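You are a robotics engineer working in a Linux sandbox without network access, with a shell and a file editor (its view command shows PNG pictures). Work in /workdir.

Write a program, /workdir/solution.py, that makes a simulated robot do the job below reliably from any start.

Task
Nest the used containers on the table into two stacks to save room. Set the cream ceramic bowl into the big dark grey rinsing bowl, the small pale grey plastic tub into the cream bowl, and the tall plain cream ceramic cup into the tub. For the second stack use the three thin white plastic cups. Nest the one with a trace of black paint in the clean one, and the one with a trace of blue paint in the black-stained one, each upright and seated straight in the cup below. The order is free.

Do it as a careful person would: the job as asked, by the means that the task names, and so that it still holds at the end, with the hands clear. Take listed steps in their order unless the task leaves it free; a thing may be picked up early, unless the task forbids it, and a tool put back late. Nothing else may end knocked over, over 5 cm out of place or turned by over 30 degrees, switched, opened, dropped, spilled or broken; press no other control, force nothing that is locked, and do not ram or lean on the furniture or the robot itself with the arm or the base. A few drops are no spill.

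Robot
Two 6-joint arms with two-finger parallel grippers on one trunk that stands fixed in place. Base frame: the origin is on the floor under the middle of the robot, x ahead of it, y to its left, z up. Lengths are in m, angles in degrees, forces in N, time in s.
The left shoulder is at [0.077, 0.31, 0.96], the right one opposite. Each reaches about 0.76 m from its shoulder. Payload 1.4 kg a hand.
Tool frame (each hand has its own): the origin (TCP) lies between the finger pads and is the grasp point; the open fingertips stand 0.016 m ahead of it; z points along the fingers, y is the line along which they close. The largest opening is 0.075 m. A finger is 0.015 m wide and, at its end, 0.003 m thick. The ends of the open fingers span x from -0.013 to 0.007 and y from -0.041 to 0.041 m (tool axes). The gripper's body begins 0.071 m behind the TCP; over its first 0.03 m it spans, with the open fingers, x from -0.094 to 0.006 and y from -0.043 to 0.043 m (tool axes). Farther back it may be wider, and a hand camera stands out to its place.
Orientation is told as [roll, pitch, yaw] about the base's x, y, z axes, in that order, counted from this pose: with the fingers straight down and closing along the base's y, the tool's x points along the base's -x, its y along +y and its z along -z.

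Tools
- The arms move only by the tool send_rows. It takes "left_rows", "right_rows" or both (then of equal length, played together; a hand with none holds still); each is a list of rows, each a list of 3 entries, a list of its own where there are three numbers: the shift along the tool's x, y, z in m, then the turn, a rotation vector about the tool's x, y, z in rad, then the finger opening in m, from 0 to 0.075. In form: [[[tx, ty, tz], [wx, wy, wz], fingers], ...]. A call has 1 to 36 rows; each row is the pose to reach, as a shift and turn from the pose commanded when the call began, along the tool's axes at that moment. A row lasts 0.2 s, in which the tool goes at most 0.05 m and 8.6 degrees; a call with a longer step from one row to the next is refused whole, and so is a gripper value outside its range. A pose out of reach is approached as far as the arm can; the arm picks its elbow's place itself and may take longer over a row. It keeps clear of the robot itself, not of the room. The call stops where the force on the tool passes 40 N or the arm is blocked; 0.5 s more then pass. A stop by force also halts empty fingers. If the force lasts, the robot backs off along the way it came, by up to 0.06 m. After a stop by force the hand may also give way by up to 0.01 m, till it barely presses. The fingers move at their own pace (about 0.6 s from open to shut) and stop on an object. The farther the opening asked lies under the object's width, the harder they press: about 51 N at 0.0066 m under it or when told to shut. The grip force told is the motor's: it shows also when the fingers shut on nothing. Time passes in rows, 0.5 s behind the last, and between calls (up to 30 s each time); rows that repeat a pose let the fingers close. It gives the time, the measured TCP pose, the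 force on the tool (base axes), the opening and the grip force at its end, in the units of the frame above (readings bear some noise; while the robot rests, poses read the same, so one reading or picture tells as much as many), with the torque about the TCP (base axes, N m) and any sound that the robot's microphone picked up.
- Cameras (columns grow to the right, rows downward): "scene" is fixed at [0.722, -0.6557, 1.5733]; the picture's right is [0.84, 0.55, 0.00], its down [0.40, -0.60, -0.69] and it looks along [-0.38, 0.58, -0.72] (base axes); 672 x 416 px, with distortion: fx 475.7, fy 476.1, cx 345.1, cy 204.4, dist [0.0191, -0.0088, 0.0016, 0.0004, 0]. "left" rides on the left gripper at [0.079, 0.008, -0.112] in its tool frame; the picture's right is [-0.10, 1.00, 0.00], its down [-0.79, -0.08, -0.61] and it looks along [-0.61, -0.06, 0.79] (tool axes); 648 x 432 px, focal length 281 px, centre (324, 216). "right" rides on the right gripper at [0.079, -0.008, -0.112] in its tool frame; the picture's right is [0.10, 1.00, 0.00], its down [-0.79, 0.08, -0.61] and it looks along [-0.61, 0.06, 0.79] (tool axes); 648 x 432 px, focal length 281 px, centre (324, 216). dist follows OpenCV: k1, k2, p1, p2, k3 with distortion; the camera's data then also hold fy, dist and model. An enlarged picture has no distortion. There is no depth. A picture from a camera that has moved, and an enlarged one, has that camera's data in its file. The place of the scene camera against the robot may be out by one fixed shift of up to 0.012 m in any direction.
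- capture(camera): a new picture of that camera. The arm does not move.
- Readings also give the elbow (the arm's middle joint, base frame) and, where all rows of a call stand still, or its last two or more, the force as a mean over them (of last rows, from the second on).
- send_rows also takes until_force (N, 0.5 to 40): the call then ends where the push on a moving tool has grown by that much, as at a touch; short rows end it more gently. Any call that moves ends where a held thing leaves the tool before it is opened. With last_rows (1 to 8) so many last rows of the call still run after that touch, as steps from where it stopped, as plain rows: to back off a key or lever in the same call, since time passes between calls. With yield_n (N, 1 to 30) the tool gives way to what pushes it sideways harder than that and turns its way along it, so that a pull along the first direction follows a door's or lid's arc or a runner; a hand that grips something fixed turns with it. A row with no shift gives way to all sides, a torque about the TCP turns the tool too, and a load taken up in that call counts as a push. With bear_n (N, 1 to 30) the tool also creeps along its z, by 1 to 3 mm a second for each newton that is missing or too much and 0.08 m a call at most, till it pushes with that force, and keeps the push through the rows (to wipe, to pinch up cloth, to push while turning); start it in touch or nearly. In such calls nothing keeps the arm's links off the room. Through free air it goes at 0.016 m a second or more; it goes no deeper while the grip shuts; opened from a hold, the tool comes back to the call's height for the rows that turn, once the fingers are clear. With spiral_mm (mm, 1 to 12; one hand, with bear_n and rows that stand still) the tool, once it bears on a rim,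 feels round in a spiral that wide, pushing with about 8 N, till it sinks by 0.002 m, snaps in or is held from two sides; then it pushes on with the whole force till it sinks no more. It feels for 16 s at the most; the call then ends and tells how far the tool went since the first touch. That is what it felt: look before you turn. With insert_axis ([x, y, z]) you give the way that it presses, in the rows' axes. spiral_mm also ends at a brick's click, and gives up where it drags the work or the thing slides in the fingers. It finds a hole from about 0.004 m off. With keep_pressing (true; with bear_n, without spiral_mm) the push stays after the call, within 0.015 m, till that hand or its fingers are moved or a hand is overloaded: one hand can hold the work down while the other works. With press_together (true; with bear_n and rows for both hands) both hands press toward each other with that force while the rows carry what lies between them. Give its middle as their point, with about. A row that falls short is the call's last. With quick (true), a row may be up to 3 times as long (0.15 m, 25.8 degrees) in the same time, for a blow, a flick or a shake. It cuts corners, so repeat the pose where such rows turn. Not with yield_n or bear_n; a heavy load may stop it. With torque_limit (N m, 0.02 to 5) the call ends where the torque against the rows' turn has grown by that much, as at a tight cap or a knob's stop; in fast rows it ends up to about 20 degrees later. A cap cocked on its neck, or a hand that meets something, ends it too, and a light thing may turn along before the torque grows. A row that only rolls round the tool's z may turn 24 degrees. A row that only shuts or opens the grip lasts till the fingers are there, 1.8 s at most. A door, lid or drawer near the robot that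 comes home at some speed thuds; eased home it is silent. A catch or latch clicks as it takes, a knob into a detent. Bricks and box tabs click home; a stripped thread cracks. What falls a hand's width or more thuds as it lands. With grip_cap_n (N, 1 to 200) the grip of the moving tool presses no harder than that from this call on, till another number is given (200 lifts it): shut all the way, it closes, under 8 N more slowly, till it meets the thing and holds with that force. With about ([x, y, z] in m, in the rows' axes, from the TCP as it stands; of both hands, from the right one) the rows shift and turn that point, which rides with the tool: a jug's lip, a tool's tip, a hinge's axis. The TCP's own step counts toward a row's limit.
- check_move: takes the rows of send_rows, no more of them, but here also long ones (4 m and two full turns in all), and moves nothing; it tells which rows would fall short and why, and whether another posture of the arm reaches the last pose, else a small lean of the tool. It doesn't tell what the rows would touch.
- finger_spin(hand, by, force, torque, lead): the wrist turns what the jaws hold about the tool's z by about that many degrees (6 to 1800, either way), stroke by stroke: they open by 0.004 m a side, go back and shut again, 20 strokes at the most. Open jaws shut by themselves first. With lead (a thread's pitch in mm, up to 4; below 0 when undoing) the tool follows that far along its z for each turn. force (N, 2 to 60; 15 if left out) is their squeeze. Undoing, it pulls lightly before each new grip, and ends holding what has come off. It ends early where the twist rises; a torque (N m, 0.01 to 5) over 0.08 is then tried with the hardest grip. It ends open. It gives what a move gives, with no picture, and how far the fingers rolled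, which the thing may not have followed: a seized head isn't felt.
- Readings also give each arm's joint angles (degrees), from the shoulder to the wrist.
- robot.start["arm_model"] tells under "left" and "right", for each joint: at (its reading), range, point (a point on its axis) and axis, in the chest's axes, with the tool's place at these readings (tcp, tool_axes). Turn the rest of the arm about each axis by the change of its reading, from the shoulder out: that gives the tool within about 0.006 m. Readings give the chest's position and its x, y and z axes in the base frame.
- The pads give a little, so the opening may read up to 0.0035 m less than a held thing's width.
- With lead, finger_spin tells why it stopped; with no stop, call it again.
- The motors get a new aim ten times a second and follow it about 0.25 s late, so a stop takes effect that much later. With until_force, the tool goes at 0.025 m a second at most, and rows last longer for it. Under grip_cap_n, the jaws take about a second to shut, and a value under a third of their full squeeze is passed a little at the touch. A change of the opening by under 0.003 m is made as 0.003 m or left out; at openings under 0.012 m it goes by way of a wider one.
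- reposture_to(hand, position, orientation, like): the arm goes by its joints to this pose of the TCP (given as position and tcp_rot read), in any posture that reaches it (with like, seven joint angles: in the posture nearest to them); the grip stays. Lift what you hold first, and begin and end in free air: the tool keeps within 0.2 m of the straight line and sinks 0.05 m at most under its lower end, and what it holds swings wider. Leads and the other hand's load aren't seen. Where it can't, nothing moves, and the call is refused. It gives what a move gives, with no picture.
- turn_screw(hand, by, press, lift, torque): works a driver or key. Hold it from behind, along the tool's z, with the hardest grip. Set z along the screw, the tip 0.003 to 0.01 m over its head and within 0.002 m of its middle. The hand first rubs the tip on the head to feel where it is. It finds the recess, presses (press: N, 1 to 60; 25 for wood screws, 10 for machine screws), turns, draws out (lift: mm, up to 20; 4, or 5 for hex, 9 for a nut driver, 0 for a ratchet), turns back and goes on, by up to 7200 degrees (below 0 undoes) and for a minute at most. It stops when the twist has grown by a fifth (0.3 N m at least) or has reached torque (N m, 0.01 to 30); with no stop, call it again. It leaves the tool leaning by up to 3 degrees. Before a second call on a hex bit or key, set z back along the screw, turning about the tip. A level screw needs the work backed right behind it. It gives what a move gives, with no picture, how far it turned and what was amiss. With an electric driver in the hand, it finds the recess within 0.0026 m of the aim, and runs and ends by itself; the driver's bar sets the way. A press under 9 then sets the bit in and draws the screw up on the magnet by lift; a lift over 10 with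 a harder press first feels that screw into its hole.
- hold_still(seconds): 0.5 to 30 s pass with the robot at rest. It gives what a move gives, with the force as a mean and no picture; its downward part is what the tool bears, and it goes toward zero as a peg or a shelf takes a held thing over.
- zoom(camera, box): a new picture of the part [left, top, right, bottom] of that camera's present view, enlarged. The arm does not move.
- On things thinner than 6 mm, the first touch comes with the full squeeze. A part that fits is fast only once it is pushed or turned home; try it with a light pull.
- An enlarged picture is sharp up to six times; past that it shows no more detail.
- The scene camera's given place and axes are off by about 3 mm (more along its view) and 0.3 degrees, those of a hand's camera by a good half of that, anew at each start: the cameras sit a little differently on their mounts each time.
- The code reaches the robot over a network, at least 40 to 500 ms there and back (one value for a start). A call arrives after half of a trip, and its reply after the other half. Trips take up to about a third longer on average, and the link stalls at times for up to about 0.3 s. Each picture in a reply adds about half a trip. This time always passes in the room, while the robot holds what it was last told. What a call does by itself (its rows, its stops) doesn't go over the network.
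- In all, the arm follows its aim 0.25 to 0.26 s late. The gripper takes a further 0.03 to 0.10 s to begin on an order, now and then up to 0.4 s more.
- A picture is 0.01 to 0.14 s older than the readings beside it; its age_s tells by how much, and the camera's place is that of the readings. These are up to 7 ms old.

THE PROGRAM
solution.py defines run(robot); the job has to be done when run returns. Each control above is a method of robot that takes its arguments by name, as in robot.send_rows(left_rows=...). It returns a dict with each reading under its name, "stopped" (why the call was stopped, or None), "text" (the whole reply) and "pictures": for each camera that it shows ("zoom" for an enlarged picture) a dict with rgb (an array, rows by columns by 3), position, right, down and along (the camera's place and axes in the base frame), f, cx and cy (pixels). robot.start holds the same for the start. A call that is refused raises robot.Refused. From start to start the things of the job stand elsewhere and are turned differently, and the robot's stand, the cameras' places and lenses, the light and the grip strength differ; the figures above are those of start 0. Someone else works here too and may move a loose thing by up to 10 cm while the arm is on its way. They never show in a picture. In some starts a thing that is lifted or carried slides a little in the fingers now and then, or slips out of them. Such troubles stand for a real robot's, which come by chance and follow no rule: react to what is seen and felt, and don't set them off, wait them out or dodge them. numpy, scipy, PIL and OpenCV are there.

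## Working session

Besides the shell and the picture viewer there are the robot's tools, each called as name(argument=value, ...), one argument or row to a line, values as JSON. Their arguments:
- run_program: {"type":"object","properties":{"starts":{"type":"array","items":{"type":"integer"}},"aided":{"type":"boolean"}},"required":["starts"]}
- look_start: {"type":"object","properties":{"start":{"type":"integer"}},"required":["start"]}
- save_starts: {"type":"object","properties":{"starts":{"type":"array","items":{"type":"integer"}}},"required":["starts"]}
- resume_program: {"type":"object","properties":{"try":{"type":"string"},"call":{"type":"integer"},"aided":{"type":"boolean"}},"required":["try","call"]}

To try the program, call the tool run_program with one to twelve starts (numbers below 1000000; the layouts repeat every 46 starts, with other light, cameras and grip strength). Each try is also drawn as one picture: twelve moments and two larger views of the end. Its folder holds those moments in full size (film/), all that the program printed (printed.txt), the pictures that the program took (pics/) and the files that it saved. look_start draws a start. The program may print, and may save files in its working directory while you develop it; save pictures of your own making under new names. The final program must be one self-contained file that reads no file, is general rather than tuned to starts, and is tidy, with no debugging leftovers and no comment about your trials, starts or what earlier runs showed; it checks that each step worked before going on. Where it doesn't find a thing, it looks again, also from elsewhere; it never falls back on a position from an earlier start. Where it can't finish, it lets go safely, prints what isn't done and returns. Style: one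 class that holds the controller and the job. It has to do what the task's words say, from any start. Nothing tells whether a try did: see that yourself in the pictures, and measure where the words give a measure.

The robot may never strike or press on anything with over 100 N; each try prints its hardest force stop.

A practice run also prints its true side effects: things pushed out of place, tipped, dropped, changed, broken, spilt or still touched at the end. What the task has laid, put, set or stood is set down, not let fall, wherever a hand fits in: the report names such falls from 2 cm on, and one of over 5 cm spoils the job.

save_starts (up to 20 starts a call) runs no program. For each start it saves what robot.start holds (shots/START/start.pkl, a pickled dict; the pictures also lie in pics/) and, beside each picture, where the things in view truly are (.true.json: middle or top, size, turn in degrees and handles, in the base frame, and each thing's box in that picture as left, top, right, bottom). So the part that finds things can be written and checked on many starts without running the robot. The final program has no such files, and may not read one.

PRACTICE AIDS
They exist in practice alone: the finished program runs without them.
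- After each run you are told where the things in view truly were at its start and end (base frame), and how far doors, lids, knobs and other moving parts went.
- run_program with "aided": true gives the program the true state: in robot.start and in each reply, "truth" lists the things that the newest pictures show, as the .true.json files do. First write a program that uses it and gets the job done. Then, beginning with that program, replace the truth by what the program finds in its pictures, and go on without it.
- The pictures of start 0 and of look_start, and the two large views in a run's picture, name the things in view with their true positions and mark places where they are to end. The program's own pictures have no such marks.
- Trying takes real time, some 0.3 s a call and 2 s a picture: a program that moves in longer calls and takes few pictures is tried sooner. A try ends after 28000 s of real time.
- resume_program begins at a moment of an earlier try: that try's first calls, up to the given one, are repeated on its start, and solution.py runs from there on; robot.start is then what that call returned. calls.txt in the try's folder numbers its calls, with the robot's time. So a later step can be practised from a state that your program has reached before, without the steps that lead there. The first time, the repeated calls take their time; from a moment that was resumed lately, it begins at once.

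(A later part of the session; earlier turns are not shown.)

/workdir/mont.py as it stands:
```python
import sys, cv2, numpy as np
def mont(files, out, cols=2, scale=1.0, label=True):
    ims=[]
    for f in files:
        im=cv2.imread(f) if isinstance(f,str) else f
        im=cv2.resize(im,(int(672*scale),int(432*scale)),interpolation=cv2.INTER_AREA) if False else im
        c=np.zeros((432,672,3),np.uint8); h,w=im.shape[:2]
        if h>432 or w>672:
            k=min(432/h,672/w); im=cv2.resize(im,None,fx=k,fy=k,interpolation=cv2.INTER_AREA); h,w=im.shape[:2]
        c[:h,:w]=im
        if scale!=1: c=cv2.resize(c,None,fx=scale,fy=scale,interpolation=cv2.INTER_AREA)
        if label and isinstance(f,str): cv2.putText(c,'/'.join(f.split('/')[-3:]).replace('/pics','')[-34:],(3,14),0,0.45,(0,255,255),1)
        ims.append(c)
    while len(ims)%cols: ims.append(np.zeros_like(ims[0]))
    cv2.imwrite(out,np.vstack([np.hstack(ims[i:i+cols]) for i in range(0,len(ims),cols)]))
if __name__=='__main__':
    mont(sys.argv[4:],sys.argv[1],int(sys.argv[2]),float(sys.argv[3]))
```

run_program(
  starts=[0],
  aided=true,
)

```text
start 0: the program ran to its end; ended at 172 s after 128 calls; force stops 0; side effects: black cup tipped; mixing cup tipped; mixing cup was pushed out of place; picture: runs/008_start0/film.png
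truly, at the start (base frame, m): blank bowl middle [0.415, 0.238, 0.778], turned 136.0 degrees; grey rinsing bowl middle [0.399, 0.018, 0.782], turned -172.0 degrees; shard tub middle [0.58, 0.2, 0.78], turned -90.0 degrees; blank cup middle [0.722, -0.139, 0.795], turned 29.0 degrees; black paint cup middle [0.366, -0.374, 0.778], turned 39.0 degrees; mixing cup middle [0.384, -0.209, 0.778], turned -2.0 degrees; blue paint cup middle [0.506, -0.307, 0.778], turned 109.0 degrees
truly, at the end (base frame, m): blank bowl middle [0.408, 0.016, 0.79], turned 101.0 degrees; grey rinsing bowl middle [0.403, 0.015, 0.782], turned -171.0 degrees; shard tub middle [0.533, 0.136, 0.78], turned -90.0 degrees; blank cup middle [0.722, -0.139, 0.795], turned 29.0 degrees; black paint cup middle [0.408, -0.115, 0.783], turned 163.0 degrees; mixing cup middle [0.402, -0.085, 0.78], turned 13.0 degrees; blue paint cup middle [0.397, -0.177, 0.778], turned 171.0 degrees; kitchen scale tare button middle [0.668, 0.169, 0.769], slid to -0.0 (shut 0.0, open 0.002); wooden stirring stick middle [0.7, 0.11, 0.754], turned 0.0 degrees; kitchen scale middle [0.75, 0.23, 0.759], turned -86.0 degrees; rubber stamp middle [0.67, 0.48, 0.789], turned -90.0 degrees; order ticket middle [0.79, 0.48, 0.751], its own corners [[0.725, 0.522, 0.75], [0.73, 0.432, 0.75], [0.855, 0.438, 0.75], [0.85, 0.528, 0.75]], 100% lying open; blank tile middle [0.45, -0.65, 0.754], turned -90.0 degrees; painted tile middle [0.97, 0.07, 0.754], turned -82.0 degrees; painted tile middle [0.99, 0.2, 0.754], turned -96.0 degrees
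truly, parts that move: lilac turntable turns from 0 (shut) to 360 (open) degrees: -0 at the start, -0 to -0 on the way, -0 at the end; kitchen scale tare button slides from 0 (shut) to 2 (open) mm: -0 at the start, -0 to -0 on the way, -0 at the end
lean@[400. -81.] z0.733 t84 black@[ 408. -111.] z0.742 t85 bowl@[399. 237.] z0.753 t7
c108 t148 l place:1063 sup0.64/198 d[-0.2  1.1 -2.2] [0.2 0.  0. ] w5.6 g51 F[ 0.  0. -0.] | grip0.57/122 [-0.9  0.2  1.2] [ 0.1 -1.2 -0.1] lean1.4 z0.8453 clean@[400. -81.] z0.733 t84 black@[ 408. -111.] z0.742 t85 bowl@[406.  13.] z0.840 t2
     place basin None 0.84/35 [0. 0. 0.]
c110 t150 l place:1065 sup0.69/200 d[ 0.3 -0.  -0.3] [ 0.  -0.1  0. ] w5.6 g51 F[0. 1. 1.] | grip0.54/121 [ 0.9  0.3 -0.8] [-0.7  1.  -0.2] lean0.9 z0.8251 clean@[400. -81.] z0.733 t84 black@[ 408. -111.] z0.742 t85 bowl@[403.  18.] z0.821 t1
     place basin None 0.73/36 [0. 0. 0.]
c113 t153 l place:1069 sup0.73/206 d[-0.9  0.1 -0. ] [-0.   0.1 -0.2] w5.6 g51 F[-0. -2.  1.] | grip0.56/122 [-0.7 -0.3  1.1] [ 0.7 -0.7  0.2] lean0.4 z0.7939 clean@[400. -81.] z0.733 t84 black@[ 408. -111.] z0.742 t85 bowl@[402.  17.] z0.790 t1
c115 t155 l place:1069 sup0.70/240 d[-0.4  0.4 -0.3] [ 0.3 -0.1 -0.1] w5.6 g51 F[-1.  2. -0.] | grip0.64/123 [-0.   0.1  0. ] [ 0.1 -0.2  0.6] lean0.4 z0.7704 clean@[400. -81.] z0.733 t84 black@[ 408. -111.] z0.742 t85 bowl@[402.  17.] z0.767 t0
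c117 t157 l place:1069 sup0.69/249 d[0.2 0.4 0.9] [ 0.1 -0.  -0.1] w5.6 g51 F[-1.  1.  2.] | grip0.66/122 [-0.2  0.7  0.7] [-0.2 -0.3  0.2] lean1.2 z0.7640 clean@[401. -84.] z0.733 t84 black@[ 407. -115.] z0.742 t85 bowl@[406.  16.] z0.759 t2
c122 t163 l place:1075 sup0.52/417 d[-1.1  1.4 -1.1] [ 0.1 -0.2  0.2] w16.5 g0 F[-0. -0. -3.] clean@[402. -85.] z0.733 t84 black@[ 408. -115.] z0.742 t85 bowl@[408.  16.] z0.758 t3
PLAN tub bowl ('left', 20, -1, 0.24)
c126 t169 l pick:1036 sup0.58/322 d[-2.3 -3.3  0.2] [ 0.2 -0.7 -0.2] w32.7 g0 F[-5.  1.  1.] clean@[402. -85.] z0.733 t84 black@[ 408. -115.] z0.742 t85 bowl@[408.  16.] z0.758 t3
     place tub True 0.65/157 [-0.   0.  -0.2]
c128 t171 l pick:1040 sup0.28/216 d[0. 0. 0.] [-0.  0.  0.] w32.7 g0 F[-5.  1.  1.] clean@[402. -85.] z0.733 t84 black@[ 408. -115.] z0.742 t85 bowl@[408.  16.] z0.758 t3
     place tub False 0.13/145 [0. 0. 0.]
CRASH Traceback (most recent call last):
  File "solution.py", line 1206, in run
    dev.run()
    ~~~~~~~^^
  File "solution.py", line 1104, in run
    self.nest(named[guest], named[host])
    ~~~~~~~~~^^^^^^^^^^^^^^^^^^^^^^^^^^^
  File "solution.py", line 1082, in nest
    self.pick(plan, thing)
    ~~~~~~~~~^^^^^^^^^^^^^
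  File "solution.py", line 1041, in pick
    raise Setback("not there")
<run_path>.Setback: not there

END t171 calls 128 cpu 23
```

```bash
cd /workdir && head -52 runs/008_start0/printed.txt | cut -c1-260; ls runs/008_start0 | tr '\n' ' '
```

```text
SURVEY dz0.1 [('cup', 'blue', [505.0, -306.0]), ('cup', 'clean', [383.0, -208.0]), ('cup', 'black', [365.0, -372.0]), ('basin', None, [398.0, 18.0]), ('mug', None, [720.0, -138.0]), ('bowl', None, [414.0, 239.0]), ('tub', None, [578.0, 201.0])]
PLAN black clean ('right', 20, -1, 1.01)
c15 t24 r look_at:911 sup0.67/943 d[-1.8  1.9  1.4] [ 0.5 -2.6 -2.3] w74.9 g0 F[ 2. -1. -2.] 
PLAN black clean ('right', 20, -1, 0.8)
c18 t28 r pick:1036 sup0.66/642 d[-1.3  3.7  0.4] [ 0.2 -0.2  0.2] w32.3 g0 F[-0.  0.  2.] 
     place black True 0.71/170 [ 0.2 -0.3 -0.4]
c20 t30 r pick:1040 sup0.68/577 d[-0.8 -0.2 -0.4] [ 0.1 -0.2 -0.2] w32.3 g0 F[-5. -0.  1.] 
     place black True 0.69/158 [ 0.  -0.1  0. ]
c23 t34 r pick:1045 sup0.66/474 d[ 0.1  0.2 -0.1] [ 0. -0. -0.] w32.3 g0 F[ 1. -1.  2.] 
c25 t36 r pick:1049 sup0.68/341 d[-0.2 -0.4  0.5] [0.  0.1 0.1] w4.0 g51 F[-2.  1.  1.] | grip0.68/118 [-0.7 -0.9 -0.8] [-1.5  0.3  1.2] lean1.9 z0.7509 black@[ 367. -374.] z0.749 t2
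c27 t39 r pick:1051 sup0.71/409 d[-0.4  0.3 -0.1] [0.1 0.1 0.1] w4.0 g51 F[ 1.  0. -2.] | grip0.68/117 [-0.4  0.6  0.7] [ 0.3 -0.7  0. ] lean2.1 z0.7825 black@[ 361. -371.] z0.781 t3
c31 t45 r place:1063 sup0.59/533 d[ 0.1 -1.6  0.1] [-0.2 -0.1 -0.3] w4.0 g51 F[-2. -1.  0.] | grip0.70/118 [ 0.4 -0.1 -0.7] [-0.3  0.6  0. ] lean0.4 z0.8374 black@[ 384. -211.] z0.837 t0
     place clean True 0.63/121 [-0.2 -0.1  0.7]
c34 t48 r place:1065 sup0.60/520 d[-0.   0.2 -0.2] [-0.1 -0.  -0. ] w4.0 g51 F[ 4. -0.  2.] | grip0.70/117 [ 0.1 -0.  -0.2] [ 0.1  0.1 -0.2] lean0.4 z0.8161 black@[ 384. -211.] z0.816 t0
     place clean True 0.67/114 [-0.1 -0.   0.3]
c38 t52 r place:1069 sup0.59/497 d[-0.1 -0.2  0.1] [-0.  -0.1 -0. ] w4.0 g51 F[-3. -1.  2.] | grip0.63/118 [-1.   0.9  1.6] [-0.3 -0.5  0.4] lean0.8 z0.7907 black@[ 384. -208.] z0.791 t1
c40 t54 r place:1069 sup0.60/459 d[ 0.2  1.  -0.1] [ 0.1 -0.   0.1] w4.0 g51 F[-1.  0.  4.] | grip0.56/117 [ 1.1 -1.2 -2.2] [ 0.3  0.5 -0.6] lean0.2 z0.7820 black@[ 383. -209.] z0.781 t1
c42 t56 r place:1069 sup0.59/432 d[-1.3 -1.2  0.1] [ 0.  -0.2 -0.1] w4.0 g51 F[-4. -1. 13.] | grip0.55/117 [ 1.3 -1.7 -3.6] [ 0.   1.1 -0.7] lean0.5 z0.7837 clean@[ 385. -208.] z0.749 t1 black@[ 385. -208.] z0.781 t1
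   !! call 46 stopped in row 4 (right hand): the held thing left the tool; the commanded pose is now the measured one ['stopped in row 4 (right hand): the held thing left the tool; the commanded pose is now the measured one']
c47 t62 r place:1075 sup0.48/264 d[ 1.  -0.5 -0.1] [-0.   0.1 -0.2] w14.9 g0 F[ 1.  0. -2.] clean@[ 373. -215.] z0.748 t4 black@[ 371. -217.] z0.780 t4
PLAN blue black ('right', 20, -1, 0.8)
c51 t67 r pick:1036 sup0.65/356 d[-0.4  2.5 -0. ] [-0.1 -0.   0.3] w32.7 g0 F[-8.  1. -2.] black@[ 370. -215.] z0.781 t0
     place blue True 0.70/169 [ 0.5  0.  -0.6]
c54 t70 r pick:1040 sup0.66/347 d[ 0.2 -1.1 -1.4] [ 0.  -0.1 -0.2] w32.7 g0 F[ 2. -1.  1.] black@[ 370. -215.] z0.781 t0
     place blue True 0.67/158 [-0.   0.1  0. ]
c57 t74 r pick:1045 sup0.69/302 d[-0.1  1.2 -0.1] [-0.  -0.   0.1] w32.7 g0 F[0. 1. 3.] black@[ 370. -215.] z0.781 t0
c59 t76 r pick:1049 sup0.74/149 d[0.3 0.2 0.1] [-0.  0.  0.] w3.6 g51 F[-1. -1.  1.] | grip0.69/120 [-1.7  1.3 -0.3] [-1.   1.1  0.8] lean1.8 z0.7507 blue@[ 507. -305.] z0.750 t2 black@[ 370. -215.] z0.781 t0
c61 t78 r pick:1051 sup0.68/163 d[ 0.5  0.2 -0.3] [-0.1  0.  -0.1] w3.6 g51 F[-1. -1. -3.] | grip0.72/119 [-0.   0.1  0.1] [ 0.2 -0.3 -0.9] lean2.7 z0.7743 blue@[ 502. -304.] z0.772 t3 black@[ 370. -215.] z0.781 t0
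c65 t84 r place:1063 sup0.56/296 d[ 1.9 -0.8 -0.1] [-0.   0.1 -0.2] w3.6 g51 F[ 4. -1.  1.] | grip0.72/120 [0.2 0.4 1.2] [-0.6 -0.7  0.5] lean1.3 z0.8455 blue@[ 384. -210.] z0.845 t2 black@[ 370. -215.] z0.781 t0
     place black False 0.32/105 [0. 0. 0.]
c70 t90 r place:1065 sup0.57/269 d[1.5 1.  2.1] [ 0.4 -0.2 -0.1] w3.6 g51 F[-2. -1.  8.] | grip0.70/119 [-0.5 -0.1 -1.9] [-1.7 -0.5  0.7] lean4.2 z0.8341 blue@[ 395. -205.] z0.830 t5 clean@[ 375. -213.] z0.745 t12 black@[ 381. -211.] z0.774 t13
     place black True 0.45/98 [ 0.4 -0.4 -0.5]
c76 t98 r place:1069 sup0.56/183 d[ 1.8 -1.5  1.2] [ 0.1 -0.3 -0. ] w7.3 g51 F[-5. -5. 28.] | grip0.36/98 [0. 0. 0.] [0. 0. 0.] lean3.4 z0.8076 blue@[ 368. -216.] z0.807 t23 black@[ 370. -213.] z0.779 t1
c78 t100 r place:1069 sup0.41/246 d[ 2.4 -1.   3.5] [ 0.8 -0.5 -0.1] w5.9 g51 F[-6. -4. 26.] | grip0.40/104 [0. 0. 0.] [0. 0. 0.] lean13.1 z0.8118 blue@[ 430. -178.] z0.807 t23 clean@[ 431. -174.] z0.749 t1 black@[ 432. -174.] z0.779 t1
c80 t103 r place:1069 sup0.37/233 d[0.  0.2 1.9] [ 0.6 -0.2  0. ] w5.9 g51 F[-7. -1. 31.] | grip0.37/104 [0. 0. 0.] [0. 0. 0.] lean13.1 z0.8109 blue@[ 432. -178.] z0.806 t24 clean@[ 434. -173.] z0.749 t1 black@[ 434. -174.] z0.779 t1
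   !! call 81 stopped in row 9 (right hand): the held thing left the tool; the commanded pose is now the measured one ['stopped in row 9 (right hand): the held thing left the tool; the commanded pose is now the measured one']
c85 t114 r place:1075 sup0.35/277 d[-0.  0. -0.] [-0.  0.  0.] w10.9 g0 F[ 2. -1. -3.] clean@[400. -81.] z0.733 t84 black@[ 408. -111.] z0.742 t85
PLAN bowl basin ('left', 20, -1, 1.47)
c90 t125 l look_at:911 sup0.53/634 d[ 2.  10.6  0.1] [2.2 2.4 0.8] w74.9 g0 F[-5.  5. -5.] clean@[400. -81.] z0.733 t84 black@[ 408. -111.] z0.742 t85
PLAN bowl basin ('left', 20, -1, 1.27)
c93 t128 l pick:1036 sup0.56/486 d[-1.8 -0.9 -1.4] [-0.   0.1 -0.5] w34.3 g0 F[ 3. -2.  1.] clean@[400. -81.] z0.733 t84 black@[ 408. -111.] z0.742 t85
     place bowl True 0.73/118 [-0.2 -0.1  0.2]
c97 t133 l pick:1040 sup0.52/373 d[0.3 0.1 0.2] [ 0.1 -0.1  0.1] w34.3 g0 F[-3.  1.  0.] clean@[400. -81.] z0.733 t84 black@[ 408. -111.] z0.742 t85
     place bowl True 0.56/120 [-0.2 -0.1  0.3]
c100 t136 l pick:1045 sup0.56/344 d[ 0.2 -0.2  0.4] [-0.1 -0.  -0.1] w34.3 g0 F[-0. -1.  1.] clean@[400. -81.] z0.733 t84 black@[ 408. -111.] z0.742 t85
c102 t139 l pick:1049 sup0.61/266 d[-0.9  0.1  0.5] [ 0. -0. -0.] w5.9 g51 F[-2. -1.  3.] | grip0.51/126 [-3.1 -1.3  0.6] [ 0.7 -0.   0.9] lean0.6 z0.7509 clean@[400. -81.] z0.733 t84 black@[ 408. -111.] z0.742 t85 bowl@[416. 235.] z0.750 t0
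c104 t141 l pick:1051 sup0.59/278 d[ 0.  -1.2 -1.4] [0.3 0.3 0.1] w5.6 g50 F[-0. -1. -6.] | grip0.55/121 [ 3.9 -2.6  2.5] [ 2.7  2.4 -2.3] lean8.3 z0.7675 clean@[400. -81.] z0.733 t84 black@[ 408. -111.] z0.742 t85 bowl@[399. 237.] z0.753 t7
c108 t148 l place:1063 sup0.64/198 d[-0.2  1.1 -2.2] [0.2 0.  0. ] w5.6 g51 F[ 0.  0. -0.] | grip0.57/122 [-0.9  0.2  1.2] [ 0.1 -1.2 -0.1] lean1.4 z0.8453 clean@[400. -81.] z0.733 t84 black@[ 408. -111.] z0.742 t85 bowl@[406.  13.] z0.840 t2
     place basin None 0.84/35 [0. 0. 0.]
c110 t150 l place:1065 sup0.69/200 d[ 0.3 -0.  -0.3] [ 0.  -0.1  0. ] w5.6 g51 F[0. 1. 1.] | grip0.54/121 [ 0.9  0.3 -0.8] [-0.7  1.  -0.2] lean0.9 z0.8251 clean@[400. -81.] z0.733 t84 black@[ 408. -111.] z0.742 t85 bowl@[403.  18.] z0.821 t1
     place basin None 0.73/36 [0. 0. 0.]
c113 t153 l place:1069 sup0.73/206 d[-0.9  0.1 -0. ] [-0.   0.1 -0.2] w5.6 g51 F[-0. -2.  1.] | grip0.56/122 [-0.7 -0.3  1.1] [ 0.7 -0.7  0.2] lean0.4 z0.7939 clean@[400. -81.] z0.733 t84 black@[ 408. -111.] z0.742 t85 bowl@[402.  17.] z0.790 t1
calls.txt film film.png log.pkl pics printed.txt solution.py v012.jpg v015.jpg v018.jpg v020.jpg v023.jpg v025.jpg v027.jpg v031.jpg v034.jpg v038.jpg v040.jpg v042.jpg v047.jpg v051.jpg v054.jpg v057.jpg v059.jpg v061.jpg v065.jpg v070.jpg v076.jpg v078.jpg v080.jpg v085.jpg v090.jpg v093.jpg v097.jpg v100.jpg v102.jpg v104.jpg v108.jpg v110.jpg v113.jpg v115.jpg v117.jpg v122.jpg v126.jpg v128.jpg 
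```

View /workdir/runs/008_start0/film.png

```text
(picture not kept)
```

```bash
cd /workdir && python3 mont.py pics/m.png 3 0.8 runs/008_start0/v{015,020,027,034,042,047,104,110,122}.jpg
```

```text
(no output)
```

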